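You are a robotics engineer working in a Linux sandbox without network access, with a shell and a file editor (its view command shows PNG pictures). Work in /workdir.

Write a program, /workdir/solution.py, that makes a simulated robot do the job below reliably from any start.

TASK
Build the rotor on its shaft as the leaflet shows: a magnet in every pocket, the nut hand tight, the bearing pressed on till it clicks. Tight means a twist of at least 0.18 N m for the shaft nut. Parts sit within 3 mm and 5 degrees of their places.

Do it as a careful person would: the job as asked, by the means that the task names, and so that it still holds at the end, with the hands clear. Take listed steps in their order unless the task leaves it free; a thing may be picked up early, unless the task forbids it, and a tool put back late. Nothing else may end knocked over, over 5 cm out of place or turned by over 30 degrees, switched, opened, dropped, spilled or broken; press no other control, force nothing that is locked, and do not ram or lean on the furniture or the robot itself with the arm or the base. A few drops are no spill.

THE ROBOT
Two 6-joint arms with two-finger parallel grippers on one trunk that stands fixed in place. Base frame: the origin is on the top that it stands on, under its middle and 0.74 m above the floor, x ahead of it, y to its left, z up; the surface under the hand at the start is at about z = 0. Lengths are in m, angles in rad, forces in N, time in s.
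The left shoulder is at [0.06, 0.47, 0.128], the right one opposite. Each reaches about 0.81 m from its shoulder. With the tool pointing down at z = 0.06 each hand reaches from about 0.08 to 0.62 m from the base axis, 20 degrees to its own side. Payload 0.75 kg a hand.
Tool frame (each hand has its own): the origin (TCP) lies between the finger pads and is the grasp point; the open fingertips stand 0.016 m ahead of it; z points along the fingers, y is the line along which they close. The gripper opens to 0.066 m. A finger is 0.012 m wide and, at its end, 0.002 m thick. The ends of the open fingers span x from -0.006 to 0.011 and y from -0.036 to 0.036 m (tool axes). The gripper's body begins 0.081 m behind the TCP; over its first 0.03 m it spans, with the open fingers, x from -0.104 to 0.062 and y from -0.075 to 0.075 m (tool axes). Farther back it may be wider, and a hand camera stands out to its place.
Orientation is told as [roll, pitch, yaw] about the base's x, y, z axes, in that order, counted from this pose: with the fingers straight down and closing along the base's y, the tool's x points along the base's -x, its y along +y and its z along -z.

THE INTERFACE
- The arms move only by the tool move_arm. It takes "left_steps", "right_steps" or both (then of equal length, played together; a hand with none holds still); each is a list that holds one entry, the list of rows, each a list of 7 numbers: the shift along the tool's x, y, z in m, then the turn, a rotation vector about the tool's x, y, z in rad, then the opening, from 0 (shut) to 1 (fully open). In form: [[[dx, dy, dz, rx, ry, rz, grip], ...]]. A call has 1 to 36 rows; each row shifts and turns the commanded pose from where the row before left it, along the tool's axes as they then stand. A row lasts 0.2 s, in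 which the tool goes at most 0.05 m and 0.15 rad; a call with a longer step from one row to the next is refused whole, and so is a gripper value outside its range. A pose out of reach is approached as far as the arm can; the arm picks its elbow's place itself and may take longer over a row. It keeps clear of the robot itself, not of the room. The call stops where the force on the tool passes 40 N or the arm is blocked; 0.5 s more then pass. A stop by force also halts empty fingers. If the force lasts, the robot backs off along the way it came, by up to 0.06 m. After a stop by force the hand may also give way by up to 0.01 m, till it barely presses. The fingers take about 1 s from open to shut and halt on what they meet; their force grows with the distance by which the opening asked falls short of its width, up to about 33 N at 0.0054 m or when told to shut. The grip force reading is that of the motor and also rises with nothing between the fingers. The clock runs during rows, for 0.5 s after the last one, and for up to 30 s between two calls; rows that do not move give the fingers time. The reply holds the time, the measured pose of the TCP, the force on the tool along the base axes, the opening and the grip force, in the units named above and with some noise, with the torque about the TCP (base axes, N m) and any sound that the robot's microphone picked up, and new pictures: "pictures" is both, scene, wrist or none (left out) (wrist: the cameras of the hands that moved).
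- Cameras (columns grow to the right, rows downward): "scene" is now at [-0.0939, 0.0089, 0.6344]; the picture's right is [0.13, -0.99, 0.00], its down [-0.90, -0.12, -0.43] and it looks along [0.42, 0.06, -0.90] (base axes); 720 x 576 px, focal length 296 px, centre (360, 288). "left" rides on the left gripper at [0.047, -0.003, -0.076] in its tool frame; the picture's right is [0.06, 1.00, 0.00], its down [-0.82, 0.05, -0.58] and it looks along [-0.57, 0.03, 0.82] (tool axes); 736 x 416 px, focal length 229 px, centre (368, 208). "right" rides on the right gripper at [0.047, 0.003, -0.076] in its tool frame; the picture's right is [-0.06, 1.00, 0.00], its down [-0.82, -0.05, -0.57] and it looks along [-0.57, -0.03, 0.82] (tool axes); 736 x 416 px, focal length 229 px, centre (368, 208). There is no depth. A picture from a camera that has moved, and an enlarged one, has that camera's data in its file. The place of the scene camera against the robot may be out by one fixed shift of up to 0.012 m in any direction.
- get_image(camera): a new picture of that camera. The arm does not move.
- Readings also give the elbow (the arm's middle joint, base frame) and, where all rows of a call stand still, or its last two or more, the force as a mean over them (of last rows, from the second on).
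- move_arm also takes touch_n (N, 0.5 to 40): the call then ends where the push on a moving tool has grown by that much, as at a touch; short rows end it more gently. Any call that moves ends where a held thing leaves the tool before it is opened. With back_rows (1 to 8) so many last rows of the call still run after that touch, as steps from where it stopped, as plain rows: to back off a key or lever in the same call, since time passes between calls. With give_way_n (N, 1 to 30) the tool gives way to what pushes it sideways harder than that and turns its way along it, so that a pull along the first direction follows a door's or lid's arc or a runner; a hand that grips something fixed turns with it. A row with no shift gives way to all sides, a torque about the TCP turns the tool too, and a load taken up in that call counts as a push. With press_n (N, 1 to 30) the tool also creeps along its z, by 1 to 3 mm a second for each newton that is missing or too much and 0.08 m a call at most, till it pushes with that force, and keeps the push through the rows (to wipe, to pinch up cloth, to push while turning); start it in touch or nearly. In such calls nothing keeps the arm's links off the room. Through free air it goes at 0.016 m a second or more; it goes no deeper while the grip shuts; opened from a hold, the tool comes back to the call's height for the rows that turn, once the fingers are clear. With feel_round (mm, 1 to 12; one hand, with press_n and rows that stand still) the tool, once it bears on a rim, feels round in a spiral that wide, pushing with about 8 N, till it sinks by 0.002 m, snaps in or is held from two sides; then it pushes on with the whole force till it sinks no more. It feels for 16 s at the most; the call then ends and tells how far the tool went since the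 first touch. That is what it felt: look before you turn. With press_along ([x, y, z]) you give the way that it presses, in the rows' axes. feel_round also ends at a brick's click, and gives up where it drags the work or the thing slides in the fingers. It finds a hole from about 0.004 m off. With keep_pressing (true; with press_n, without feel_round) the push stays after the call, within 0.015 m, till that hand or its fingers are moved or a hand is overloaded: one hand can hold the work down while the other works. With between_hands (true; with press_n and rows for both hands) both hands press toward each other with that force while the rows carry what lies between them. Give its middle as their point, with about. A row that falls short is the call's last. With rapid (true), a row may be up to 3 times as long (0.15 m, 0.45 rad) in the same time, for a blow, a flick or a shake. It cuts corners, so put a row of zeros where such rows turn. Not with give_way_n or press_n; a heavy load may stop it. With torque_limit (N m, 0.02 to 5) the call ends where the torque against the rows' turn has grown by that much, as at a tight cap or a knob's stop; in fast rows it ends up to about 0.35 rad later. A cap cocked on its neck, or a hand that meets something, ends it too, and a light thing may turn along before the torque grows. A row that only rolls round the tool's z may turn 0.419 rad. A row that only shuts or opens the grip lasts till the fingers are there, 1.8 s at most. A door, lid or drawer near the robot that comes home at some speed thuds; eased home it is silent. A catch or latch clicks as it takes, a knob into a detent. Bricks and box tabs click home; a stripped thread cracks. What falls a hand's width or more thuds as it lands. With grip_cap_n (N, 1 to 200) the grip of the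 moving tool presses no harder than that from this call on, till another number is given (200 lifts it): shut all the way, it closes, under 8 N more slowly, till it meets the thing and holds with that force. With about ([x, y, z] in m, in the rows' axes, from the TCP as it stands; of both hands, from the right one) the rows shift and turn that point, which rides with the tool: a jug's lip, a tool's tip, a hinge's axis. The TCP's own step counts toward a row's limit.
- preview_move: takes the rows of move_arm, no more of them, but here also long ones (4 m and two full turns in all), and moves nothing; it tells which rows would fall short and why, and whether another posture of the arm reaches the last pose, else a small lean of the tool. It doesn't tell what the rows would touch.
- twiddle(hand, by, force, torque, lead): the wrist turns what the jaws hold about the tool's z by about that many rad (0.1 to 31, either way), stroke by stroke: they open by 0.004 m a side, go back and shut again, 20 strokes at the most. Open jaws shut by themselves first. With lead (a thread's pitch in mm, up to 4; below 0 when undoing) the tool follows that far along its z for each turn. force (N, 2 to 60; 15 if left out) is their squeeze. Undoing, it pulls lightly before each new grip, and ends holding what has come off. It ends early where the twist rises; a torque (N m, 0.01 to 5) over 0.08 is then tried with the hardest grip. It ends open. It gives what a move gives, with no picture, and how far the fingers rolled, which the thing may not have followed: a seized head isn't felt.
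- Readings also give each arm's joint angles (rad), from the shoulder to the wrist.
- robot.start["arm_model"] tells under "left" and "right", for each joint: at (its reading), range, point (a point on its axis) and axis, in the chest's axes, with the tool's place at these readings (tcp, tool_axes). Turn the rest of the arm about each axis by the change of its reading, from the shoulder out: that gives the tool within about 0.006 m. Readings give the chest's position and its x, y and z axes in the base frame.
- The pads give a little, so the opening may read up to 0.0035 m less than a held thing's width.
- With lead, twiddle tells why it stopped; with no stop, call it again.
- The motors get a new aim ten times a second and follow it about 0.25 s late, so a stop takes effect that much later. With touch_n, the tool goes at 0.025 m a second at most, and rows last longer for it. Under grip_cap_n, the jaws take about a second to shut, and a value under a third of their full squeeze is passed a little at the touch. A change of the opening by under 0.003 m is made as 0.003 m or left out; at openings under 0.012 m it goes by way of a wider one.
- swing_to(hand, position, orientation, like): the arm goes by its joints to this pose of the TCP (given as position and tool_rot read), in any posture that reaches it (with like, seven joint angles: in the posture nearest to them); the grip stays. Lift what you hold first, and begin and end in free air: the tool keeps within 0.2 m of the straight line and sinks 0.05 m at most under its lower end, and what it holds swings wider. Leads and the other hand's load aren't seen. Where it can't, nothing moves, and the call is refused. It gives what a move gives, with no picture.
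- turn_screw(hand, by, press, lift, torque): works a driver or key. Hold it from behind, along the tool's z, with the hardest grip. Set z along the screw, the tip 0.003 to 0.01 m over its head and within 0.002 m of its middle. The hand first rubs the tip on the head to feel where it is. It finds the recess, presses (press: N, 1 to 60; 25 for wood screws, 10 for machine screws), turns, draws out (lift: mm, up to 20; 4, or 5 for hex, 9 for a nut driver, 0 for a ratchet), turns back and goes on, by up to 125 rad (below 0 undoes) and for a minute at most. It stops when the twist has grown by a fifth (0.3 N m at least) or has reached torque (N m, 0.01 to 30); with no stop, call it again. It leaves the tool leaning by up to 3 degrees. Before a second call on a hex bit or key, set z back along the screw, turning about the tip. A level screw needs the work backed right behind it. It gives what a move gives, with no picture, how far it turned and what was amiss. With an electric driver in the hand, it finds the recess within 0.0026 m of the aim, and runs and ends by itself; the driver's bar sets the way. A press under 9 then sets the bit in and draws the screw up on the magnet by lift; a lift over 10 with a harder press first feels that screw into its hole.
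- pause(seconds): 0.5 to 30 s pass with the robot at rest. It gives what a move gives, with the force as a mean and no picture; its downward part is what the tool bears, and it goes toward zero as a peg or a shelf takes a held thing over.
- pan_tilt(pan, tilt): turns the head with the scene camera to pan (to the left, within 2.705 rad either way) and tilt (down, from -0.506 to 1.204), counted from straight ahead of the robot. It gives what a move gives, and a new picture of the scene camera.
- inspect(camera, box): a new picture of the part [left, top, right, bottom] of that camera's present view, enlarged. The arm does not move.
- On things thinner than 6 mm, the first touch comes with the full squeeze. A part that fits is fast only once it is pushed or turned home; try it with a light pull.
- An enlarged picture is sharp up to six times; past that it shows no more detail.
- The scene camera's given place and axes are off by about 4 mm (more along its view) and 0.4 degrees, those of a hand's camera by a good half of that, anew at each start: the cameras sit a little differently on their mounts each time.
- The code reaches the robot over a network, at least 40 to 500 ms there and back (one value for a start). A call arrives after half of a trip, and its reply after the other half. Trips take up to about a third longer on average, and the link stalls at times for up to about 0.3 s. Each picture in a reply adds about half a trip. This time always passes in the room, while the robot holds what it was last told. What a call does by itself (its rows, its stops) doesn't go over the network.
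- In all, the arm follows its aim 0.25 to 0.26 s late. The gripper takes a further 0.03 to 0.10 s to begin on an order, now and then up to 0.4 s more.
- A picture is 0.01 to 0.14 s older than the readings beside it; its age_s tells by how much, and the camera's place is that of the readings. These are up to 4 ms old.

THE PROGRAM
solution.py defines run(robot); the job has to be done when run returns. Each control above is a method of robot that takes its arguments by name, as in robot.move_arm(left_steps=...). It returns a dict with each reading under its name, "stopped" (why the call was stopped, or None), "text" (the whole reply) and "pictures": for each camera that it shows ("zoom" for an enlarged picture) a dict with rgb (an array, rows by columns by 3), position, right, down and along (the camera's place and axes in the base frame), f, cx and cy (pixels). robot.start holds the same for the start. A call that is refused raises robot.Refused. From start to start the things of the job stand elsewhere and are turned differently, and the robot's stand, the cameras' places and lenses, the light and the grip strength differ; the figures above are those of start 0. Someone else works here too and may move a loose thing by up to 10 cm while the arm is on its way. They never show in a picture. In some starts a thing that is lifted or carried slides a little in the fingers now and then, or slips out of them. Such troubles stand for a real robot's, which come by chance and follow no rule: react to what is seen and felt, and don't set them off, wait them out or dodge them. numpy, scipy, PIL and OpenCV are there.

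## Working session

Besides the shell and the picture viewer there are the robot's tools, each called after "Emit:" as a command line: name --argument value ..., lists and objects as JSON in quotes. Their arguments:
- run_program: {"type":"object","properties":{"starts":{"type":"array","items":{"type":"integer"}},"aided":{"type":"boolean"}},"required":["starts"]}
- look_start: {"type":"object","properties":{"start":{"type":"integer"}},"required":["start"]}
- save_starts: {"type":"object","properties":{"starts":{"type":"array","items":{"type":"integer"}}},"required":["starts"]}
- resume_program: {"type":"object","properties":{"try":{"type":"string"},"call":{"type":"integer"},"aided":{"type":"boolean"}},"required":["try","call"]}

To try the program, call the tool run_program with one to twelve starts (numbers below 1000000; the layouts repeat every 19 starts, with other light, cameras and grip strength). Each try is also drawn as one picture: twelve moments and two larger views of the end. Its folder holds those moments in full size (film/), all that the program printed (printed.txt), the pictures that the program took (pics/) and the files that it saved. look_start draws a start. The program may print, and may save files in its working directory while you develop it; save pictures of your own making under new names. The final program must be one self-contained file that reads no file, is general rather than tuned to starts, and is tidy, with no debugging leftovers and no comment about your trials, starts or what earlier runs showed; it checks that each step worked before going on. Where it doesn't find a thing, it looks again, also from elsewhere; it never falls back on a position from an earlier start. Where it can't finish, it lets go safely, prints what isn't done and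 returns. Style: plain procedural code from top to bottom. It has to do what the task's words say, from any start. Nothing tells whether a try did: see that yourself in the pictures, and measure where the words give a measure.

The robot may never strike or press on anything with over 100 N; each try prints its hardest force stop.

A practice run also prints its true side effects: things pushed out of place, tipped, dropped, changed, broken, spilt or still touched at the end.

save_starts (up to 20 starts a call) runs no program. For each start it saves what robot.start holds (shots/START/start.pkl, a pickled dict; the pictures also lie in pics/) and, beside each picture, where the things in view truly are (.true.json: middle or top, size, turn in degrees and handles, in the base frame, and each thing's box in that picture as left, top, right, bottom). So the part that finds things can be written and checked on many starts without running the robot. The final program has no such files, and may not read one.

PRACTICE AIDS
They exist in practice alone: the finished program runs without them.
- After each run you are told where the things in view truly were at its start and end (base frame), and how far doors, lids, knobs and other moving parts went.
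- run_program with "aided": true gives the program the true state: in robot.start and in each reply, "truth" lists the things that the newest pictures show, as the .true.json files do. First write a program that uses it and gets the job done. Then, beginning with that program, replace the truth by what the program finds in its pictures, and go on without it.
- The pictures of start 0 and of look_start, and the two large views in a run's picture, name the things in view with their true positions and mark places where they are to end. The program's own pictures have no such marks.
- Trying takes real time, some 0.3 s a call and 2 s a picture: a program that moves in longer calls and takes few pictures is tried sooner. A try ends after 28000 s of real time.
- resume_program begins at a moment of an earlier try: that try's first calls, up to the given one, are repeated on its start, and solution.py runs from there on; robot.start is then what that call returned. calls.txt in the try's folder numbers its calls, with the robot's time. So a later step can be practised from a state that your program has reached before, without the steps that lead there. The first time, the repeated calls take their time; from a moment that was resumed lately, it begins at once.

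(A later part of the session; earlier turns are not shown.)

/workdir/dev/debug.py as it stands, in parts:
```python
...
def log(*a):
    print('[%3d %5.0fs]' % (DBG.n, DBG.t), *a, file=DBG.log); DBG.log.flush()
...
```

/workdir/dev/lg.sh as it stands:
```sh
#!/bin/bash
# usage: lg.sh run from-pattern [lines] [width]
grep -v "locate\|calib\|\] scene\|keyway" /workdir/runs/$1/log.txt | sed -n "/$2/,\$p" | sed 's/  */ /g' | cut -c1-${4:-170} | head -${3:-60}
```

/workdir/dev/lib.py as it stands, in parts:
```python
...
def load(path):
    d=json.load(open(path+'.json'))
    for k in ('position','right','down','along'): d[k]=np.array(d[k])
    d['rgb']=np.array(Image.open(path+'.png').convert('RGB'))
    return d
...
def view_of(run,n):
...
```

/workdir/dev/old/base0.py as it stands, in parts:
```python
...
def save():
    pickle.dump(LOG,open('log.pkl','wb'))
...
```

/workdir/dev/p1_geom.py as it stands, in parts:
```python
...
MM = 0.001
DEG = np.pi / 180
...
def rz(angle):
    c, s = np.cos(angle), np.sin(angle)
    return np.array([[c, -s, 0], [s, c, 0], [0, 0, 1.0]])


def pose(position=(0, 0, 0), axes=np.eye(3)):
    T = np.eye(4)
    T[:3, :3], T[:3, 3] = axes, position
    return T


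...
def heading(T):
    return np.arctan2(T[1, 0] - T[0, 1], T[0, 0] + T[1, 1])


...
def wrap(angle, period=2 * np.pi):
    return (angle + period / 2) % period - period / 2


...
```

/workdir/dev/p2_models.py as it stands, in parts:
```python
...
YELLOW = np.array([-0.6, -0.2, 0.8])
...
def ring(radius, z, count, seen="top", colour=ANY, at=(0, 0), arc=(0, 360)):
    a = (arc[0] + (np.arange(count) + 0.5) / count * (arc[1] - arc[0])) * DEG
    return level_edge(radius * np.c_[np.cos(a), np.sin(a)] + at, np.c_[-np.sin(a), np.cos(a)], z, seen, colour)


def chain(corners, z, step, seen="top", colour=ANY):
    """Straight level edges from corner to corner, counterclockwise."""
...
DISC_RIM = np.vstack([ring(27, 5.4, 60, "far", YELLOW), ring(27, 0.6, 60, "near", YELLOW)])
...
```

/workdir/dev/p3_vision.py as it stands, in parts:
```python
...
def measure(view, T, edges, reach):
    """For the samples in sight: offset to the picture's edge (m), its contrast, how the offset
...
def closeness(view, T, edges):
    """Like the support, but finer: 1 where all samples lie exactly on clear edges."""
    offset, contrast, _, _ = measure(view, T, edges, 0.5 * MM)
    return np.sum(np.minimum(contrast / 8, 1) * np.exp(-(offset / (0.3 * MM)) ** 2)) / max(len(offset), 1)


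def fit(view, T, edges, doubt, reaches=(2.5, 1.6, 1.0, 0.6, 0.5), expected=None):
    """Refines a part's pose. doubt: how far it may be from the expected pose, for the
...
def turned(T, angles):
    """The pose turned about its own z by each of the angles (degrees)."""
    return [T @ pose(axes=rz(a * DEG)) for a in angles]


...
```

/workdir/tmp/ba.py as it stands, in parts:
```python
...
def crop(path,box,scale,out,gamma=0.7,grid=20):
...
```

Emit:
run_program --starts '[8,2,6]' --aided true

```text
start 8: the program ran to its end; ended at 118 s after 58 calls; force stops 0; side effects: none; picture: runs/021_start8/film.png
truly, at the start (base frame, m): lamination stack middle [0.316, 0.062, 0.016], turned 76.0 degrees; brass end disc middle [0.165, 0.092, 0.017], turned -120.0 degrees; brass end disc middle [0.165, 0.188, 0.017], turned -40.0 degrees; magnet blank middle [0.172, -0.19, 0.02], turned -90.0 degrees; magnet blank middle [0.172, -0.24, 0.02], turned -90.0 degrees; magnet blank middle [0.172, -0.29, 0.02], turned -90.0 degrees; magnet blank middle [0.228, -0.19, 0.02], turned -90.0 degrees; magnet blank middle [0.228, -0.24, 0.02], turned -90.0 degrees; magnet blank middle [0.228, -0.29, 0.02], turned -90.0 degrees; shaft nut middle [0.282, -0.114, 0.005], turned -85.0 degrees; rotor bearing middle [0.28, -0.017, 0.005], turned 103.0 degrees; rotor leaflet middle [0.477, -0.124, 0.133], turned -88.0 degrees; clipboard middle [0.465, 0.41, 0.009], turned -95.0 degrees
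truly, at the end (base frame, m): lamination stack middle [0.316, 0.062, 0.016], turned 76.0 degrees; brass end disc middle [0.164, 0.09, 0.017], turned -125.0 degrees; brass end disc middle [0.19, 0.132, 0.014], turned 51.0 degrees; magnet blank middle [0.172, -0.19, 0.02], turned -90.0 degrees; magnet blank middle [0.172, -0.24, 0.02], turned -90.0 degrees; magnet blank middle [0.172, -0.29, 0.02], turned -90.0 degrees; magnet blank middle [0.228, -0.19, 0.02], turned -90.0 degrees; magnet blank middle [0.228, -0.24, 0.02], turned -90.0 degrees; magnet blank middle [0.228, -0.29, 0.02], turned -90.0 degrees; shaft nut middle [0.282, -0.114, 0.005], turned -85.0 degrees; rotor bearing middle [0.28, -0.017, 0.005], turned 103.0 degrees; clipboard middle [0.465, 0.41, 0.009], turned -95.0 degrees; rotor leaflet middle [0.477, -0.124, 0.133], turned -88.0 degrees
slipped first disc

start 2: the program ran to its end; ended at 629 s after 444 calls; force stops 0; side effects: none; picture: runs/021_start2/film.png
truly, at the start (base frame, m): lamination stack middle [0.249, 0.264, 0.016], turned 140.0 degrees; brass end disc middle [0.114, 0.24, 0.017], turned -127.0 degrees; brass end disc middle [0.115, 0.338, 0.017], turned -40.0 degrees; magnet blank middle [0.122, -0.04, 0.02], turned -90.0 degrees; magnet blank middle [0.122, -0.09, 0.02], turned -90.0 degrees; magnet blank middle [0.122, -0.14, 0.02], turned -90.0 degrees; magnet blank middle [0.178, -0.04, 0.02], turned -90.0 degrees; magnet blank middle [0.178, -0.09, 0.02], turned -90.0 degrees; magnet blank middle [0.178, -0.14, 0.02], turned -90.0 degrees; shaft nut middle [0.107, -0.213, 0.005], turned -80.0 degrees; rotor bearing middle [0.255, 0.038, 0.005], turned -30.0 degrees; rotor leaflet middle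 [0.43, 0.022, 0.133], turned -92.0 degrees; clipboard middle [0.415, 0.56, 0.009], turned -95.0 degrees
truly, at the end (base frame, m): lamination stack middle [0.15, 0.1, 0.066], turned -91.0 degrees; brass end disc middle [0.15, 0.1, 0.047], turned -87.0 degrees; brass end disc middle [0.115, 0.338, 0.017], turned -40.0 degrees; magnet blank middle [0.132, 0.09, 0.066], turned -61.0 degrees; magnet blank middle [0.15, 0.079, 0.066], turned 180.0 degrees; magnet blank middle [0.132, 0.11, 0.066], turned -121.0 degrees; shaft nut middle [0.107, -0.213, 0.005], turned -80.0 degrees; rotor bearing middle [0.255, 0.038, 0.005], turned -30.0 degrees; clipboard middle [0.415, 0.56, 0.009], turned -95.0 degrees; rotor leaflet middle [0.43, 0.022, 0.133], turned -92.0 degrees
Not done: second disc, nut, tightening the nut, bearing, pressing the bearing - not taken

start 6: the program ran to its end; ended at 754 s after 444 calls; force stops 0; side effects: none; picture: runs/021_start6/film.png
truly, at the start (base frame, m): lamination stack middle [0.322, 0.294, 0.016], turned 86.0 degrees; brass end disc middle [0.215, 0.192, 0.017], turned -120.0 degrees; brass end disc middle [0.215, 0.288, 0.017], turned -40.0 degrees; magnet blank middle [0.222, -0.09, 0.02], turned -90.0 degrees; magnet blank middle [0.222, -0.14, 0.02], turned -90.0 degrees; magnet blank middle [0.222, -0.19, 0.02], turned -90.0 degrees; magnet blank middle [0.278, -0.09, 0.02], turned -90.0 degrees; magnet blank middle [0.278, -0.14, 0.02], turned -90.0 degrees; magnet blank middle [0.278, -0.19, 0.02], turned -90.0 degrees; shaft nut middle [0.169, 0.038, 0.005], turned -69.0 degrees; rotor bearing middle [0.092, -0.017, 0.005], turned 52.0 degrees; rotor leaflet middle [0.513, -0.041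, 0.133], turned -101.0 degrees
truly, at the end (base frame, m): lamination stack middle [0.25, 0.05, 0.066], turned -91.0 degrees; brass end disc middle [0.25, 0.05, 0.085], turned -92.0 degrees; brass end disc middle [0.25, 0.05, 0.047], turned -89.0 degrees; rotor bearing middle [0.092, -0.017, 0.005], turned 52.0 degrees; rotor leaflet middle [0.513, -0.041, 0.133], turned -101.0 degrees
Not done: nut, tightening the nut, bearing, pressing the bearing - not taken
```

```bash
cd /workdir; for r in 021_start8 021_start2 021_start6; do echo "## $r"; dev/lg.sh $r "=====" 900 175 | grep -v "glide\|lower\|settled\|shut\|over z\|\] stack\|lying magnet 0.[789]" | grep -v "held magnet" | tail -48; done
```

```text
## 021_start8
[ 30 66s] ===== first disc checkpoint 30
[ 34 74s] lying disc 0.93 [164.2 186.5 13.3 0. 0.1] TRUE [165 188 17] -40.0
[ 40 87s] lying disc 1.00 [163.3 187.1 13.4 -0. 0.1] TRUE [165 188 17] -40.0
[ 45 95s] held disc 0.87 0.98 [ 0.3 0.2 -0.2 0.1 0.1 -0. ] in hand [ 3.42 0.21 15.98] at [ 163.6 186.8 13.7 -126.4 0.4] TRUE [165 188 17] -40.0
[ 47 100s] >> move_arm ['stopped in row 5 (left hand): the held thing left the tool; the commanded pose is now the measured one']
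[ 47 100s] SLIPPED first disc [array([156.9, 190. , 123.4, -7.7, 179.1]), array([ 270.8, -437.9, 220.9, 164.7, 179.2])]
[ 58 112s] truth [{'name': 'lamination stack', 'centre': [0.316, 0.062, 0.016], 'size': [0.054, 0.054, 0.032], 'yaw': 76.0, 'tilt': 0, 'foot_top_z': [0.0, 0.032]}, {'name': 'b
## 021_start2
[225 327s] reached 69.6
[229 332s] pocket 146 148 ['0.44', '0.64', '0.50', '0.16', '0.09', '0.25']
[229 332s] ===== magnet 4 checkpoint 229
[233 337s] lying magnet 1.00 [179.8 -95.1 2.7 -0.4 0. ] TRUE [178 -90 20] -90.0
[261 371s] reached 71.9
[265 375s] pocket 140 140 ['0.50', '0.54', '0.32', '0.16', '0.08', '0.25']
[265 375s] ===== magnet 5 checkpoint 265
[270 387s] lying magnet 1.00 [ 118.5 -147.6 4.9 -0.1 0.1] TRUE [ 122 -140 20] -90.0
[274 390s] lying magnet 1.00 [ 118.5 -147.5 4.7 0.1 0.1] TRUE [ 122 -140 20] -90.0
[291 414s] put z 37.3 [ 0.4 -1. -1.3 -0.6 -0.1 -0. ] F [-0.01, -2.47, 0.13] gap 15.9
[292 416s] put z 36.9 [-0.3 1. 1.2 0.1 -0.2 -0.6] F [0.46, 1.04, 0.35] gap 15.9
[293 417s] put z 34.2 [ 0. 0.6 1.6 -0.1 -0.1 -0.6] F [-0.01, 0.25, 0.91] gap 15.9
[294 419s] put z 29.9 [-0.3 0.6 0.3 -0. -0.1 -0.5] F [0.14, -0.14, 4.68] gap 15.9
[295 420s] put z 30.1 [-0.5 1.2 3.5 0.2 -0.1 -0.5] F [-0.36, -2.35, 14.01] gap 15.9
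[296 422s] put z 30.0 [-0.5 1.5 6.4 0.3 -0.2 -0.5] F [0.08, -3.77, 15.22] gap 15.9
[333 478s] wiggled z 113.9 [ 0.4 -2.3 4.9 -0.7 -0.3 0.1] F [-0.56, 1.42, 11.03] gap 15.9
[334 480s] reached 82.0
[343 491s] reached 70.0
[347 495s] pocket 149 134 ['0.59', '0.47', '0.53', '0.15', '0.10', '0.28']
[347 495s] ===== magnet 6 checkpoint 347
[352 505s] lying magnet 1.00 [ 174.5 -147.4 5.2 -0.1 0. ] TRUE [ 178 -140 20] -90.0
[372 532s] put z 39.4 [ 0. -1. 0.1 -0.1 0.2 0. ] F [0.86, 1.07, -0.11] gap 15.9
[373 534s] put z 37.1 [ 0.8 -0.5 0.7 0.2 -0.1 -0.1] F [0.3, 0.17, 1.35] gap 15.9
[374 536s] put z 35.1 [-0.1 0.7 1.7 0.3 0.2 -0.1] F [-0.56, -0.76, 0.4] gap 15.9
[375 537s] put z 32.3 [ 0.4 0.7 1.9 0.3 -0. -0.1] F [0.62, 1.14, 6.37] gap 15.9
[376 539s] put z 32.3 [ 0.5 0.9 5. 0.4 -0. -0.1] F [-0.68, -1.34, 11.32] gap 15.9
[384 555s] lying magnet 1.00 [244.8 -74.8 -0.6 89.6 0. ] TRUE [243 -70 16] 0.0
[390 561s] lying magnet 1.00 [244.6 -75. -1. 90.2 0.1] TRUE [243 -70 16] 0.0
[416 596s] reached 71.0
[420 601s] pocket 160 139 ['0.65', '0.57', '0.25', '0.18', '0.09', '0.38']
[420 601s] ===== second disc checkpoint 420
[424 608s] lying disc 0.96 [111.6 330.6 13.6 0. 0.2] TRUE [115 338 17] -40.0
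[428 616s] >> move_arm ["left hand out of reach, approached as far as the arm can: row 3 (row 3: the arm would meet the robot's body; short by 0.007 m and 0.0 rad)"]
[429 616s] >> move_arm ["left hand out of reach, approached as far as the arm can: row 1 (row 1: the arm would meet the robot's body; short by 0.017 m and 0.017 rad)"]
[430 617s] >> move_arm ["left hand out of reach, approached as far as the arm can: row 1 (row 1: the arm would meet the robot's body; short by 0.015 m and 0.017 rad)"]
[431 618s] >> move_arm ["left hand out of reach, approached as far as the arm can: row 1 (row 1: the arm would meet the robot's body; short by 0.015 m and 0.017 rad)"]
[432 619s] >> move_arm ["left hand out of reach, approached as far as the arm can: row 1 (row 1: the arm would meet the robot's body; short by 0.014 m and 0.017 rad)"]
[433 619s] lying disc 0.96 [112.7 330.8 13.3 -0. 0.2] TRUE [115 338 17] -40.0
[434 620s] >> move_arm ["left hand out of reach, approached as far as the arm can: row 1 (row 1: the arm would meet the robot's body; short by 0.006 m and 0.052 rad)"]
[435 620s] >> move_arm ["left hand out of reach, approached as far as the arm can: row 1 (row 1: the arm would meet the robot's body; short by 0.01 m and 0.052 rad)"]
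[436 621s] >> move_arm ["left hand out of reach, approached as far as the arm can: row 1 (row 1: the arm would meet the robot's body; short by 0.013 m and 0.052 rad)"]
[437 622s] >> move_arm ["left hand out of reach, approached as far as the arm can: row 1 (row 1: the arm would meet the robot's body; short by 0.019 m and 0.052 rad)"]
[438 623s] >> move_arm ["left hand out of reach, approached as far as the arm can: row 1 (row 1: the arm would meet the robot's body; short by 0.023 m and 0.052 rad)"]
[439 624s] >> move_arm ["left hand out of reach, approached as far as the arm can: row 1 (row 1: the arm would meet the robot's body; short by 0.028 m and 0.052 rad)"]
[440 625s] >> move_arm ["left hand out of reach, approached as far as the arm can: row 1 (row 1: the arm would meet the robot's body; short by 0.026 m and 0.052 rad)"]
[441 625s] >> move_arm ["left hand out of reach, approached as far as the arm can: row 1 (row 1: the arm would meet the robot's body; short by 0.024 m and 0.052 rad)"]
[442 626s] >> move_arm ["left hand out of reach, approached as far as the arm can: row 1 (row 1: the arm would meet the robot's body; short by 0.025 m and 0.052 rad)"]
[443 627s] >> move_arm ["left hand out of reach, approached as far as the arm can: row 1 (row 1: the arm would meet the robot's body; short by 0.028 m and 0.052 rad)"]
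## 021_start6
[162 290s] ===== magnet 2 checkpoint 162
[166 297s] lying magnet 1.00 [278.2 -84.6 4.5 -0.4 0. ] TRUE [278 -90 20] -90.0
[169 300s] lying magnet 1.00 [278.4 -84.5 4.2 -0.6 0. ] TRUE [278 -90 20] -90.0
[193 341s] wiggled z 100.1 [-0. -0.4 -0.2 -0. 0. -0.2] F [-2.08, -4.05, -0.86] gap 15.7
[193 341s] reached 69.1
[197 346s] pocket 176 152 ['0.40', '0.67', '0.50', '0.19', '0.13', '0.20']
[197 346s] ===== magnet 3 checkpoint 197
[201 354s] lying magnet 1.00 [ 222.4 -134.5 4.4 -0.5 0.1] TRUE [ 222 -140 20] -90.0
[205 358s] lying magnet 1.00 [ 222.4 -134.6 4.2 -0.2 0.1] TRUE [ 222 -140 20] -90.0
[223 392s] wiggled z 111.9 [ 1. 0.3 3.2 0.3 -0.2 -0.2] F [0.79, 3.13, 5.83] gap 15.7
[226 397s] reached 73.4
[230 402s] pocket 208 178 ['0.40', '0.63', '0.65', '0.19', '0.07', '0.41']
[230 402s] ===== magnet 4 checkpoint 230
[250 435s] put z 39.3 [ 0.8 0.1 1.3 -0.2 -0.2 -0.1] F [0.56, 0.95, 0.39] gap 15.7
[251 436s] put z 35.2 [ 0.7 -0.2 0.3 -0.1 -0.2 -0.1] F [-0.06, 0.36, 0.83] gap 15.7
[252 438s] put z 31.1 [ 0.3 -0.9 -0.8 -0.2 -0.1 -0.1] F [0.23, 0.34, 1.0] gap 15.7
[253 440s] put z 29.3 [ 0. -0.8 0.4 -0.2 -0. -0.1] F [-0.66, -3.01, 4.08] gap 15.7
[254 442s] put z 29.1 [ 0.3 0.1 3.2 0.1 -0. -0.1] F [-0.53, -2.42, 13.72] gap 15.7
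[255 444s] put z 28.8 [ 0.5 1.6 5.9 0.6 -0.2 -0.1] F [-0.94, -2.85, 15.22] gap 15.7
[292 503s] reached 70.3
[296 509s] pocket 211 166 ['0.37', '0.65', '0.62', '0.17', '0.05', '0.33']
[296 509s] ===== magnet 5 checkpoint 296
[301 521s] lying magnet 1.00 [ 222.4 -184.6 4.1 -0.4 0.1] TRUE [ 222 -190 20] -90.0
[304 524s] lying magnet 1.00 [ 222.3 -184.6 4. -0.3 0.1] TRUE [ 222 -190 20] -90.0
[318 549s] put z 37.9 [ 1. -0.7 -1. -0.3 0.1 -0. ] F [0.12, -0.13, 0.6] gap 15.7
[319 550s] put z 36.8 [ 0.6 -0. 0.9 -0.1 0.1 -0.1] F [0.33, 0.75, 0.09] gap 15.7
[320 552s] put z 32.7 [ 0.3 0.1 -0.1 0.1 0.1 -0.1] F [0.16, 0.33, 0.72] gap 15.7
[321 554s] put z 30.3 [ 0.3 -0.1 0.5 0.1 0.1 -0.1] F [0.37, -0.02, 5.58] gap 15.7
[322 556s] put z 30.4 [0.6 0.5 3.6 0.3 0. 0. ] F [-0.88, -2.76, 12.34] gap 15.7
[323 558s] put z 30.1 [0.7 1.4 6.3 0.5 0. 0. ] F [-1.15, -3.13, 15.18] gap 15.7
[362 623s] wiggled z 106.0 [-0.7 0.6 -1.7 0.3 0.1 0. ] F [0.52, -0.86, 0.97] gap 15.7
[362 623s] reached 72.1
[366 628s] pocket 181 153 ['0.37', '0.61', '0.66', '0.23', '0.12', '0.26']
[366 628s] ===== magnet 6 checkpoint 366
[371 639s] lying magnet 1.00 [ 278.3 -184.7 4.2 -0.4 0. ] TRUE [ 278 -190 20] -90.0
[376 645s] lying magnet 0.63 [ 278.1 -184.8 5.4 -0.3 0. ] TRUE [ 278 -190 20] -90.0
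[398 681s] wiggled z 113.1 [-0.3 -0.1 5. 0.3 -0.3 0.2] F [-2.28, -4.87, -0.11] gap 15.7
[401 686s] reached 72.2
[405 691s] pocket 184 168 ['0.52', '0.60', '0.63', '0.17', '0.12', '0.43']
[405 691s] ===== second disc checkpoint 405
[410 702s] lying disc 1.00 [218.6 197.6 13. -0. 0.1] TRUE [215 192 17] -120.0
[414 707s] lying disc 0.91 [218.4 197.8 12.8 0. 0.2] TRUE [215 192 17] -120.0
[418 712s] held disc 0.80 0.93 [ 0.4 0.1 -0.6 -0.2 -0.1 -0. ] in hand [ 4.41 0.07 15.22] at [218. 197.9 13.5 152.1 0.5] TRUE [215 192 17] -120.0
[423 720s] held disc 0.87 0.99 [-0.4 0. 0.2 0.1 0.8 0.1] in hand [ 4.03 0.08 15.4 ] at [252.4 54.6 141.1 179.6 0.9] TRUE [249 49 145] -92.0
[436 742s] reached 82.7
[440 747s] on shaft disc 0.85 1.00 [253.2 55.5 80.6 179.6 0.4] TRUE [250 50 85] -92.0
[440 747s] ===== nut checkpoint 440
[444 753s] lying nut 0.51 [ 95.3 -11.2 0. 20.7 0. ] TRUE [169 38 5] -69.0
```

```bash
cd /workdir; grep "scene \|locate" runs/021_start6/log.txt | head -12 | sed 's/  */ /g' | cut -c1-220; dev/lg.sh 021_start2 "first disc" 60 150 | grep -v glide | head -24; python3 - <<'E'
import pickle,numpy as np
np.set_printoptions(precision=2,suppress=True,linewidth=200)
M=pickle.load(open('runs/021_start2/meta.pkl','rb'))
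for d in M['drives']:
    if 424<d['n']<431: print(d['n'],d['goal'],d['q1'])
E
tail -1 runs/021_start8/log.txt | cut -c1-700; ls runs/021_start2/film; python3 - <<'E'
from PIL import Image
a=Image.open('/workdir/runs/021_start6/scene_010.jpg').crop((800,620,1500,1020))
b=Image.open('/workdir/runs/021_start8/scene_058.jpg').crop((650,620,1350,1020))
import glob
c=Image.open(sorted(glob.glob('/workdir/runs/021_start2/film/*'))[-1]); print(c.size)
m=Image.new('RGB',(1400,400+576)); m.paste(a,(0,0)); m.paste(b,(700,0)); m.paste(c.resize((720,int(720*c.size[1]/c.size[0]))),(0,400)); m.save('/workdir/tmp/m.png')
E
```

```text
[ 8 7s] locate stand ['0.85 [252.8 55.3 -2.3 -0.5]', '0.23 [ 40.6 431.7 0.4 77.7]', '0.15 [ 242.6 -166.1 -0.9 3.6]', '0.14 [300.5 277.4 -0.8 77.1]']
[ 8 7s] scene stand [array([252.8, 55.3, -2.3, -0.5, 0.2])] 1.6s
[ 8 7s] locate tray ['1.00 [398. 479. 0.1 174.5]', '0.84 [ 252.7 -133.9 -3.1 -0.4]', '0.60 [504.2 438.7 0.3 84.8]', '0.24 [243.8 245.9 0. 0.7]']
[ 8 7s] scene tray [array([ 252.7, -133.9, -3.1, -0.4, 0.1])] 2.2s
[ 8 7s] locate stack ['1.00 [326.7 297. -2.8 -5.1]', '0.32 [254.9 54.8 -0.4 36.9]', '0.25 [200.9 184. -0.2 2.4]', '0.24 [11. -5.7 -0.2 50.9]']
[ 8 7s] scene stack [array([326.7, 297. , -2.8, -5.1, 0.1])] 4.2s
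[ 8 7s] locate nut ['0.74 [ 96.4 -10. -0.5 -0.4]', '0.69 [166.4 44.3 -0.3 50.6]', '0.47 [278.7 62.5 0.1 14.8]', '0.46 [352.1 312.2 0.1 -3.4]']
[ 8 7s] scene nut [array([ 96.4, -10. , -0.5, -0.4, 0. ])] 3.0s
[ 8 7s] locate bearing ['1.00 [94.9 -9.9 -1.3 -0. ]', '0.25 [269.7 59.5 0. 0. ]', '0.24 [ 217.1 -193. -0.1 0. ]', '0.23 [168.8 43.3 -0.5 -0. ]']
[ 8 7s] scene bearing [array([94.9, -9.9, -1.3, -0. , 0.1])] 1.5s
[ 8 7s] locate disc ['1.00 [219.6 196.9 11.1 0. ]', '0.84 [220.2 292.2 11.3 -0. ]', '0.62 [334.8 302.6 13.4 0. ]', '0.32 [262.7 -86.9 14.4 0. ]']
[ 8 7s] scene disc [array([219.6, 196.9, 11.1, 0. , 0.2]), array([220.2, 292.2, 11.3, -0. , 0.2])] 0.5s
[ 30 52s] ===== first disc checkpoint 30
[ 34 59s] lying disc 0.91 [111.5 232.9 12.6 0. 0.1] TRUE [114 240 17] -127.0
[ 39 64s] lying disc 0.80 [111.9 232.9 12.5 0. 0.2] TRUE [114 240 17] -127.0
[ 42 68s] settled z 28.5 [ 0.4 0.1 -0.3 -0.1 -0.1 0.3] F [0.1, -0.67, 0.83] gap 65.9
[ 43 70s] shut z 28.3 [ 0.5 0.2 -0.4 -0.2 -0. 0.3] F [0.22, -0.38, 4.82] gap 52.9
[ 44 70s] held disc 0.76 0.93 [ 1.1 0. -0.7 0. -0.3 -0. ] in hand [ 4.21 0.03 15.11] at [112.7 233.6 13.2 139.9 0.2] TRUE [114 240 17] -127.0
[ 49 77s] held disc 0.48 0.60 [-0.3 0.1 0.3 0.3 0.5 -0.4] in hand [ 3.89 0.11 15.45] at [ 146.9 91.5 139.9 -179.4 0.3] TRUE [148 99 145] -86.0
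[ 61 92s] over z 116.1 [-0.4 0.1 -0.4 -0.2 0.1 -0. ] F [-0.21, 1.53, -1.08] gap 52.9
[ 62 93s] lower 94.6 z 110.6 [ 1.4 0.4 0.5 -0.4 -0.4 -0. ] F [0.84, -0.03, 1.2] gap 52.9
[ 63 95s] lower 89.1 z 104.4 [ 1.6 0.3 -0.2 -0.2 -0.2 0.2] F [1.19, 0.48, 0.99] gap 52.9
[ 64 97s] lower 82.9 z 98.3 [ 2.1 0.4 -0. -0. -0.2 0.2] F [1.49, 0.79, 1.44] gap 52.9
[ 65 99s] lower 76.9 z 92.6 [ 2.1 0.6 0.2 -0.2 -0.1 -0. ] F [1.87, 0.46, 2.86] gap 52.9
[ 66 100s] lower 71.1 z 88.6 [ 2.1 0.8 2. -0.4 -0.3 0. ] F [1.53, -0.25, 2.11] gap 52.9
[ 67 102s] lower 67.1 z 84.9 [ 2. 0.8 2.3 -0.5 -0.3 0.1] F [1.95, 0.34, 2.76] gap 52.9
[ 68 104s] lower 63.4 z 78.1 [ 2.2 0.9 -0.7 -0.1 -0.1 0. ] F [0.69, 2.34, 0.9] gap 52.9
[ 69 106s] lower 56.7 z 71.8 [ 2.4 0.9 -0.3 -0.1 -0.1 -0.1] F [0.27, 1.45, 0.97] gap 52.9
[ 70 108s] lower 50.3 z 67.2 [ 2.4 1. 1.4 -0.3 -0.3 -0. ] F [1.05, 0.92, 2.1] gap 52.9
[ 71 110s] lower 45.7 z 62.9 [ 2.5 1.2 1.7 -0.4 -0.3 0.1] F [1.94, 0.65, 2.52] gap 52.9
[ 72 111s] lower 41.4 z 57.9 [ 2.6 1.2 1. -0.4 -0.3 0.2] F [0.69, 3.71, 4.18] gap 52.9
[ 72 111s] reached 42.4
[ 76 117s] on shaft disc 0.86 0.98 [ 148.7 93.4 42.1 -180. 0.2] TRUE [150 100 47] -87.0
[ 76 117s] ===== stack checkpoint 76
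[ 80 124s] lying stack 0.98 [247.3 257.8 0.7 50.2 0.1] TRUE [249 264 16] 140.0
[ 83 127s] lying stack 0.99 [247.6 258.1 0.6 50.1 0.2] TRUE [249 264 16] 140.0
425 [ 1.16 -0.7   2.35 -0.03  1.52 -0.61] [ 1.18 -0.7   2.36 -0.03  1.52 -0.61]
426 [ 1.17 -0.7   2.35 -0.04  1.52  0.49] [ 1.16 -0.7   2.35 -0.03  1.52  0.48]
427 [ 1.17 -0.58  2.63 -0.04  1.12  0.49] [ 1.17 -0.57  2.63 -0.04  1.11  0.5 ]
428 [ 1.17 -0.48  2.71 -0.04  0.95  0.49] [ 1.17 -0.53  2.68 -0.04  1.02  0.49]
429 [ 1.17 -0.48  2.71 -0.04  0.95  0.49] [ 1.17 -0.53  2.68 -0.04  1.02  0.49]
430 [ 1.17 -0.48  2.71 -0.04  0.95  0.49] [ 1.17 -0.53  2.68 -0.04  1.02  0.49]
[ 58   112s] truth [{'name': 'lamination stack', 'centre': [0.316, 0.062, 0.016], 'size': [0.054, 0.054, 0.032], 'yaw': 76.0, 'tilt': 0, 'foot_top_z': [0.0, 0.032]}, {'name': 'brass end disc', 'centre': [0.164, 0.09, 0.017], 'size': [0.054, 0.054, 0.006], 'yaw': -125.0, 'tilt': 0, 'foot_top_z': [0.014, 0.02]}, {'name': 'brass end disc', 'centre': [0.19, 0.132, 0.014], 'size': [0.054, 0.054, 0.006], 'yaw': 51.0, 'tilt': 156, 'foot_top_z': [0.0, 0.028]}, {'name': 'magnet blank', 'centre': [0.172, -0.19, 0.02], 'size': [0.017, 0.005, 0.032], 'yaw': -90.0, 'tilt': 0, 'foot_top_z': [0.004, 0.036]}, {'name': 'magnet blank', 'centre': [0.172, -0.24, 0.02], 'size': [0.017, 0.005, 0.032], 'yaw': -90.
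00_0s.png
01_27s.png
02_64s.png
03_88s.png
04_111s.png
05_143s.png
06_205s.png
07_253s.png
08_316s.png
09_390s.png
10_539s.png
11_629s.pngTraceback (most recent call last):
  File "<stdin>", line 2, in <module>
    fp = builtins.open(filename, "rb")
FileNotFoundError: [Errno 2] No such file or directory: '/workdir/runs/021_start6/scene_010.jpg'
```

View /workdir/tmp/m.png

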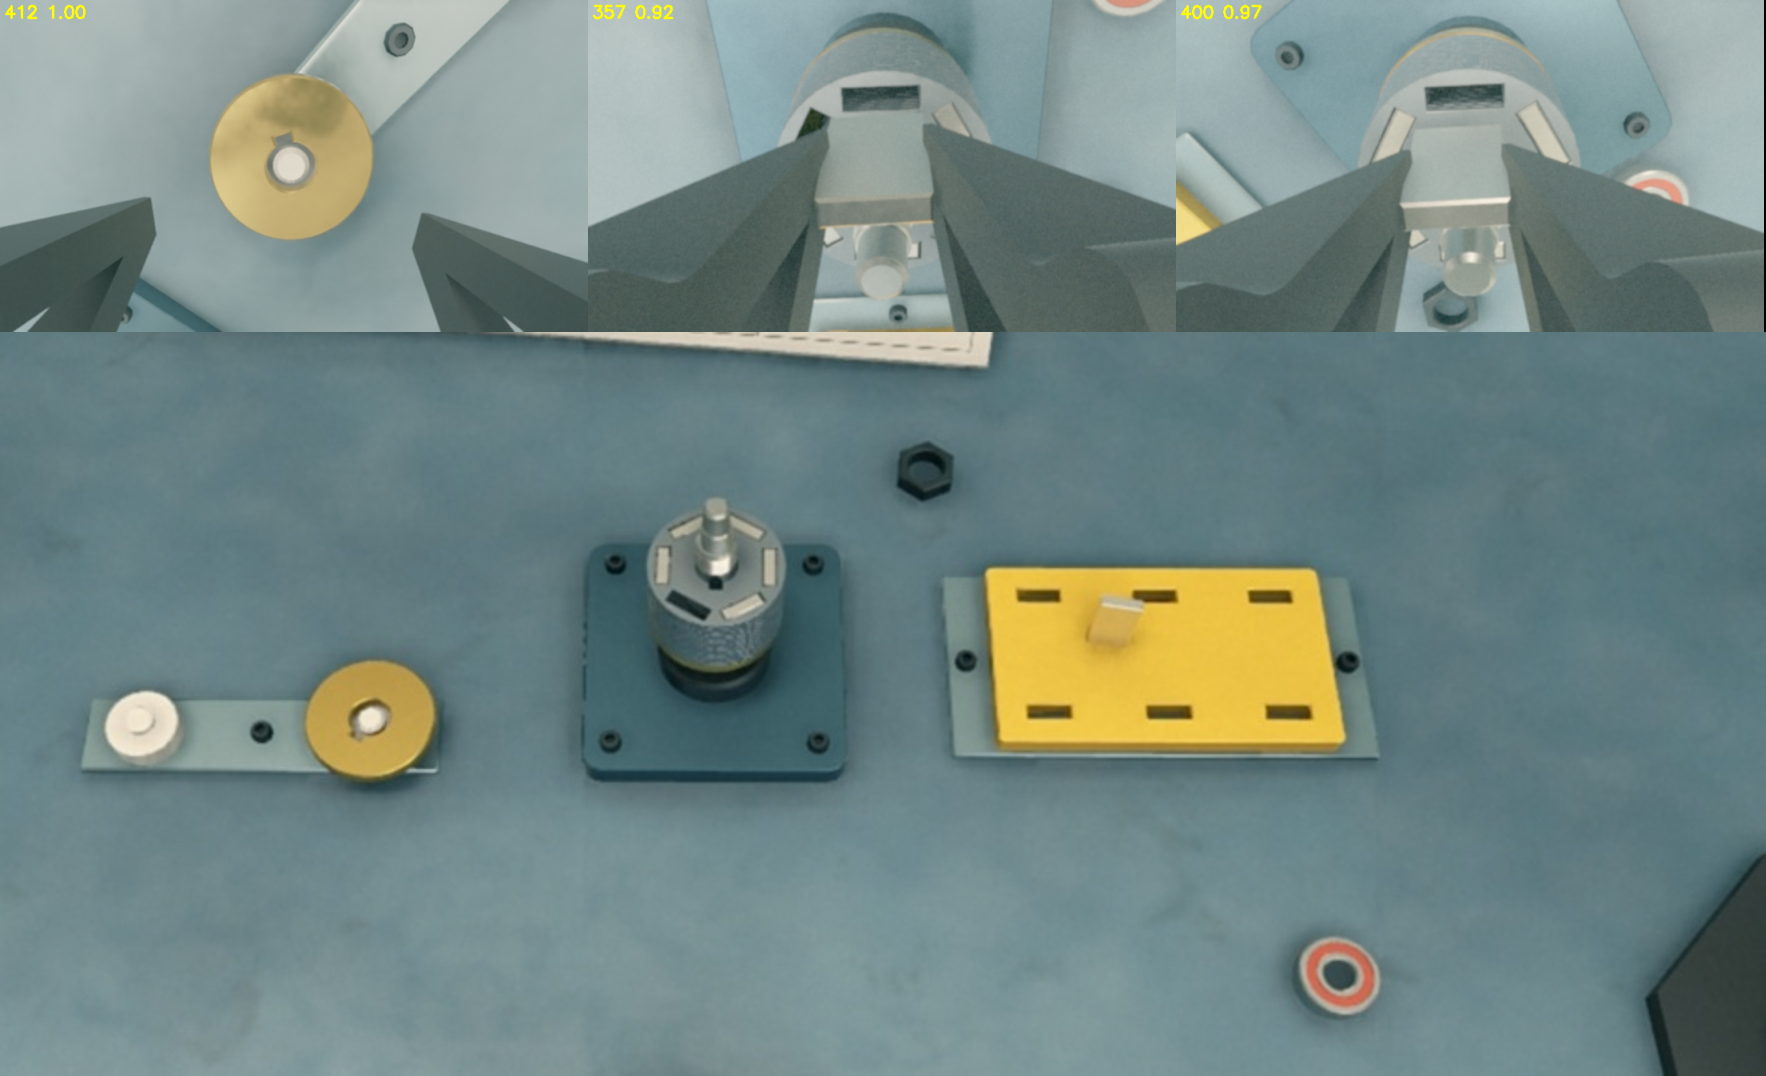

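```bash
cd /workdir; python3 dev/show.py 021_start2 39 44 49 -c 3 -s 0.85 -k 1; python3 - <<'E'
from PIL import Image
import glob
a=Image.open(glob.glob('/workdir/runs/021_start6/scene_0*.jpg')[0]).crop((800,620,1425,1020))
b=Image.open('/workdir/runs/021_start8/scene_058.jpg').crop((650,620,1275,1020))
c=Image.open(sorted(glob.glob('/workdir/runs/021_start2/film/*'))[-1]); print(c.size)
t=Image.open('/workdir/tmp/m.png')
m=Image.new('RGB',(1875,400+t.size[1])); m.paste(a,(0,0)); m.paste(b,(625,0)); m.paste(c.resize((int(400*c.size[0]/c.size[1]),400)),(1250,0)); m.paste(t,(0,400)); m.save('/workdir/tmp/m.png')
E
```

```text
(640, 400)
```

View /workdir/tmp/m.png

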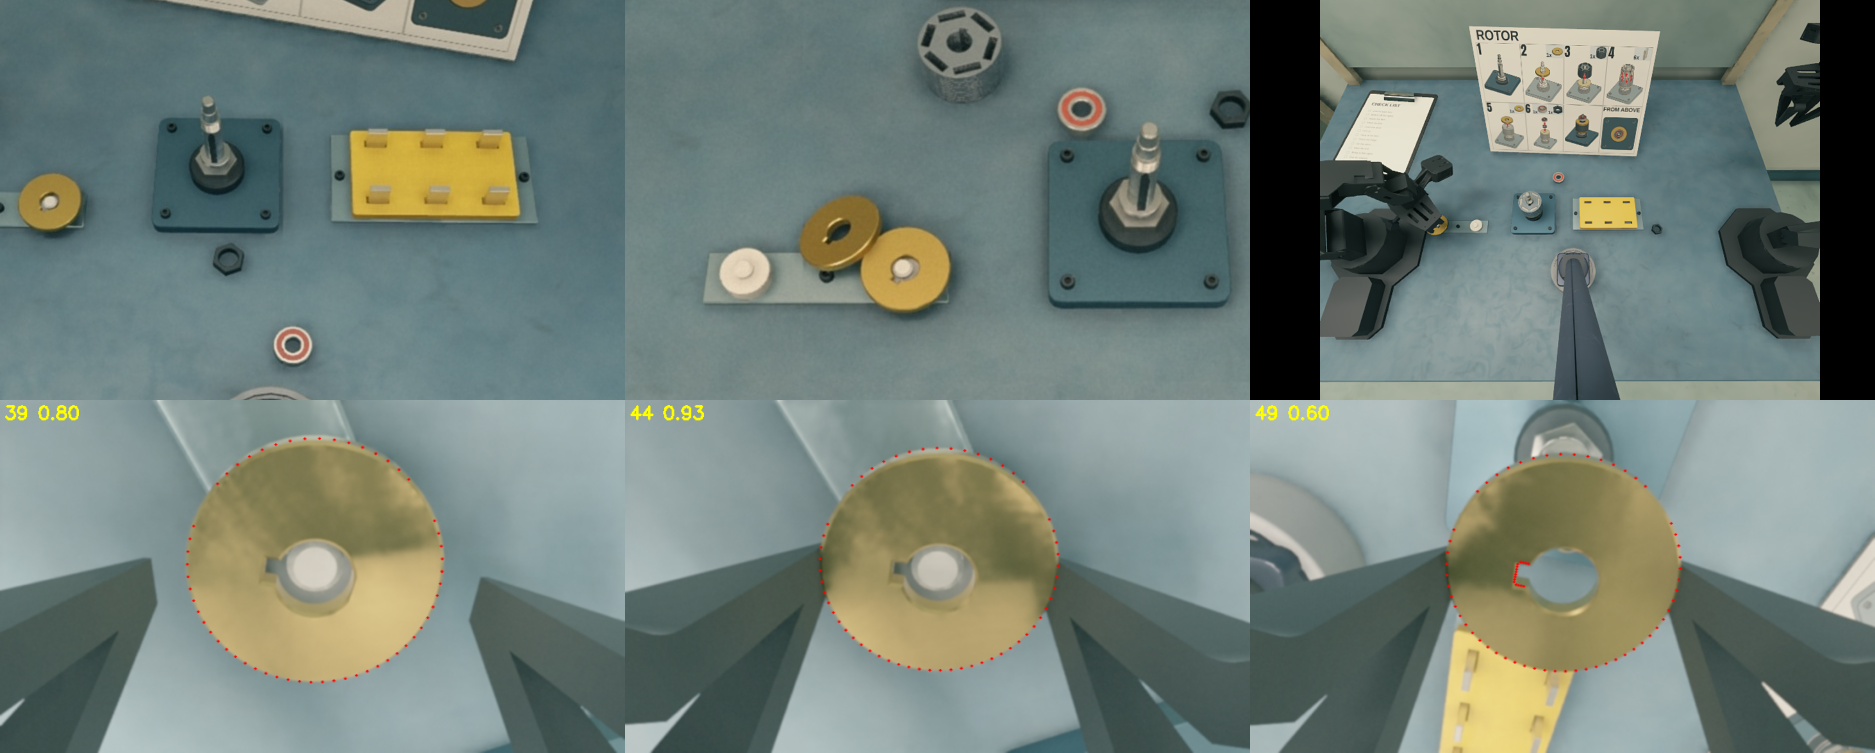

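```bash
cd /workdir; cat > tmp/t12.py <<'E'
exec(open('/workdir/dev/lib.py').read())
import re
def hole(corners_or_none,r,hw,d,zt,zb):
    K=[(r-0.3,-hw),(d,-hw),(d,hw),(r-0.3,hw)]
    key=np.vstack([chain(K,zt,0.5,'near',-YELLOW),chain(K,zb,0.5,'far',-YELLOW)])
    bore=np.vstack([ring(r,zt,30,'near',-YELLOW,arc=(25,335)),ring(r,zb,30,'far',-YELLOW,arc=(25,335))])
    return key,bore
cases=[]
for run in ['021_start2','021_start6','021_start8']:
    for l in open('runs/%s/log.txt'%run):
        m=re.match(r'\[ *(\d+).*(lying|held) disc.*TRUE \[.*\] (\S+)',l)
        if m: cases.append((run,int(m[1]),m[2],float(m[3])-90))
V=[]
for run,n,k,yaw in cases:
    v,m=view_of(run,n); T=max(m['items'],key=lambda i:i[0][0])[1]
    tool=m['arm']['tool']
    if k=='held': v.hidden[:]=0; v.camera=tool@m['arm']['mount']; T=tool@T
    V.append((v,T,yaw,run,n,k))
def ev(r,hw,d,zt,zb,show=False):
    key,bore=hole(None,r,hw,d,zt,zb); E=np.vstack([DISC_RIM,bore,key]); out=[]
    for v,T,yaw,run,n,k in V:
        T0=pose(T[:3,3],rz(yaw*DEG))
        T1=fit(v,T0,E,(1,1,2,0.3,0.3,5),(1,.7,.5,.4,.4))
        ob,cb,_,_=measure(v,T1,bore,0.6*MM)
        out.append((wrap(heading(T1)-yaw*DEG)/DEG,closeness(v,T1,key),closeness(v,T1,bore),closeness(v,T1,DISC_RIM),np.median(ob[cb>3])/MM,T1[2,3]/MM))
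        if show: print(run,n,k,np.array(out[-1]),(T1[:3,3]-T[:3,3])/MM)
    o=np.array(out); return np.r_[o[:,0].mean(),o[:,0].std(),o[:,1:5].mean(0)]
for p in [(8.2,2.95,11.3,5.6,0.4),(8.2,2.7,11.3,5.6,0.4),(8.2,2.7,10.9,5.6,0.4),(8.4,2.7,10.9,5.6,0.4),(8.2,2.7,10.9,5.9,0.1),(8.2,2.5,10.7,5.6,0.4),(8.4,2.95,11.1,5.6,0.4)]:
    print(p,ev(*p))
ev(8.3,2.7,10.9,5.6,0.4,True)
E
python3 tmp/t12.py
```

```text
(8.2, 2.95, 11.3, 5.6, 0.4) [-0.27  0.9   0.59  0.67  0.77  0.09]
(8.2, 2.7, 11.3, 5.6, 0.4) [-0.68  1.36  0.57  0.67  0.77  0.08]
(8.2, 2.7, 10.9, 5.6, 0.4) [-0.45  1.3   0.73  0.68  0.78  0.09]
(8.4, 2.7, 10.9, 5.6, 0.4) [-0.52  1.35  0.72  0.72  0.78 -0.07]
(8.2, 2.7, 10.9, 5.9, 0.1) [-0.13  1.39  0.67  0.58  0.78  0.15]
(8.2, 2.5, 10.7, 5.6, 0.4) [-0.45  2.38  0.56  0.68  0.79  0.09]
(8.4, 2.95, 11.1, 5.6, 0.4) [-0.34  0.78  0.66  0.72  0.77 -0.05]
021_start2 34 lying [-0.08  0.92  0.86  0.75  0.01 13.13] [0.12 0.32 0.49]
021_start2 39 lying [ 0.07  0.93  0.89  0.77 -0.01 13.03] [0.18 0.45 0.55]
021_start2 44 held [ 0.58  0.93  0.83  0.76 -0.05 13.14] [-0.06 -0.09 -0.07]
021_start2 49 held [  1.39   0.48   0.57   0.5    0.18 139.84] [ 0.02 -0.09 -0.1 ]
021_start2 424 lying [ 0.99  0.55  0.78  0.78 -0.01 13.57] [ 0.02 -0.    0.  ]
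021_start2 433 lying [-1.16  0.75  0.87  0.81 -0.02 13.72] [-0.26  0.14  0.38]
021_start6 32 lying [-1.05  0.85  0.63  0.85 -0.02 13.06] [-0.1  -0.02  0.08]
021_start6 38 lying [-0.72  0.88  0.66  0.85 -0.01 13.54] [-0.1   0.03  0.14]
021_start6 42 held [-0.73  0.84  0.51  0.82 -0.05 13.92] [ 0.1  -0.01 -0.02]
021_start6 47 held [  1.02   0.71   0.66   0.57   0.1  138.27] [-0.3   0.27  0.2 ]
021_start6 410 lying [-2.3   0.9   0.74  0.87  0.02 13.16] [-0.11  0.06  0.15]
021_start6 414 lying [-3.02  0.59  0.88  0.84 -0.03 13.28] [-0.36  0.11  0.46]
021_start6 418 held [-2.21  0.55  0.87  0.8  -0.   13.39] [ 0.06 -0.02 -0.09]
021_start6 423 held [ -2.07   0.62   0.64   0.78   0.16 141.11] [-0.16 -0.01  0.03]
021_start8 34 lying [-0.35  0.61  0.79  0.82  0.01 13.36] [0.04 0.03 0.02]
021_start8 40 lying [ 1.14  0.61  0.85  0.84 -0.02 13.61] [ 0.24 -0.02  0.17]
021_start8 45 held [ 1.01  0.62  0.77  0.83 -0.   13.8 ] [0.21 0.01 0.08]
```

```bash
cd /workdir; python3 - <<'E'
s=open('tmp/t12.py').read()
s=s[:s.index('for p in [')]+'''
p=np.array([8.33,2.9,11.0,5.6,0.4]); sc=lambda p:(lambda r:r[2]+r[3])(ev(*p)); best=sc(p)
for step in (0.15,0.07):
  for it in range(2):
    for k in range(5):
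        for sg in (1,-1):
            q=p.copy(); q[k]+=sg*step; b=sc(q)
            if b>best: p,best=q,b
print(p,ev(*p))
key,bore=hole(None,*p)
for v,T,yaw,run,n,k in V:
    T=fit(v,T,np.vstack([DISC_RIM,bore]),(1,1,2,0.3,0.3,5),(1,.7,.5,.4))
    options=turned(T,np.arange(0,360,2)); scores=[]
    for P in options:
        o,c,_,_=measure(v,P,key,0.6*MM); scores.append(np.sum(np.sqrt(c)*np.exp(-(o/(0.35*MM))**2))/max(len(o),1))
    scores=np.array(scores); b=scores.argmax(); far=np.abs(wrap((np.arange(180)-b)*2*DEG))>10*DEG
    T=fit(v,options[b],np.vstack([DISC_RIM,bore,key]),(1,1,1,0.3,0.3,5),(0.6,.5,.4))
    print(run,n,k,'%.1f'%(wrap(heading(T)-yaw*DEG)/DEG),'%.2f %.2f'%(scores[b],scores[far].max()))
'''
open('tmp/t13.py','w').write(s)
E
python3 tmp/t13.py
```

```text
[ 8.33  2.82 10.85  5.45  0.26] [-0.48  1.    0.78  0.75  0.77 -0.  ]
021_start2 34 lying -0.0 2.29 1.00
021_start2 39 lying -0.1 2.39 0.84
021_start2 44 held 0.6 2.51 0.61
021_start2 49 held -2.5 2.08 1.57
021_start2 424 lying 0.8 1.96 0.69
021_start2 433 lying -0.8 2.44 0.68
021_start6 32 lying -0.8 2.76 1.27
021_start6 38 lying -0.6 3.08 1.24
021_start6 42 held -0.7 2.91 1.76
021_start6 47 held -0.7 2.48 1.73
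021_start6 410 lying -1.7 3.08 2.03
021_start6 414 lying -0.4 2.42 1.91
021_start6 418 held -2.2 2.05 1.30
021_start6 423 held -172.2 1.45 1.40
021_start8 34 lying 0.3 2.19 1.18
021_start8 40 lying 0.9 1.90 0.83
021_start8 45 held 0.5 1.89 0.72
```

```bash
cd /workdir; python3 dev/show.py 021_start6 410 414 423 -c 3 -s 0.85 -r; grep keyway runs/021_start*/log.txt | cut -c1-110
```

```text
runs/021_start2/log.txt:[ 34    59s] keyway [2.91 2.5  1.99 1.79 1.72 1.68 1.28 1.21]
runs/021_start2/log.txt:[ 39    64s] keyway [2.26 1.93 1.9  1.68 1.56 1.33 1.16 1.12]
runs/021_start2/log.txt:[ 80   124s] keyway [6.08 0.47 0.22 0.16 0.15 0.05]
runs/021_start2/log.txt:[ 83   127s] keyway [6.47 0.13 0.12 0.09 0.06 0.04]
runs/021_start2/log.txt:[424   608s] keyway [1.76 1.51 1.47 1.32 1.27 1.19 1.17 1.16]
runs/021_start2/log.txt:[433   619s] keyway [2.69 2.63 2.24 2.08 1.59 1.3  1.23 1.13]
runs/021_start6/log.txt:[ 32    67s] keyway [3.95 3.89 3.08 2.69 2.24 2.19 1.72 1.64]
runs/021_start6/log.txt:[ 38    75s] keyway [3.26 2.72 2.31 2.17 1.67 1.45 1.38 1.35]
runs/021_start6/log.txt:[ 74   134s] keyway [7.77 0.29 0.28 0.25 0.19 0.16]
runs/021_start6/log.txt:[ 78   139s] keyway [7.35 0.2  0.18 0.15 0.15 0.13]
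runs/021_start6/log.txt:[410   702s] keyway [3.77 3.56 3.14 2.06 1.94 1.65 1.58 1.54]
runs/021_start6/log.txt:[414   707s] keyway [3.91 3.61 3.4  2.31 1.82 1.68 1.4  1.28]
runs/021_start8/log.txt:[ 34    74s] keyway [4.83 3.78 3.41 3.27 2.14 2.12 1.89 1.87]
runs/021_start8/log.txt:[ 40    87s] keyway [5.44 4.9  4.84 3.31 3.24 2.64 2.5  2.23]
```

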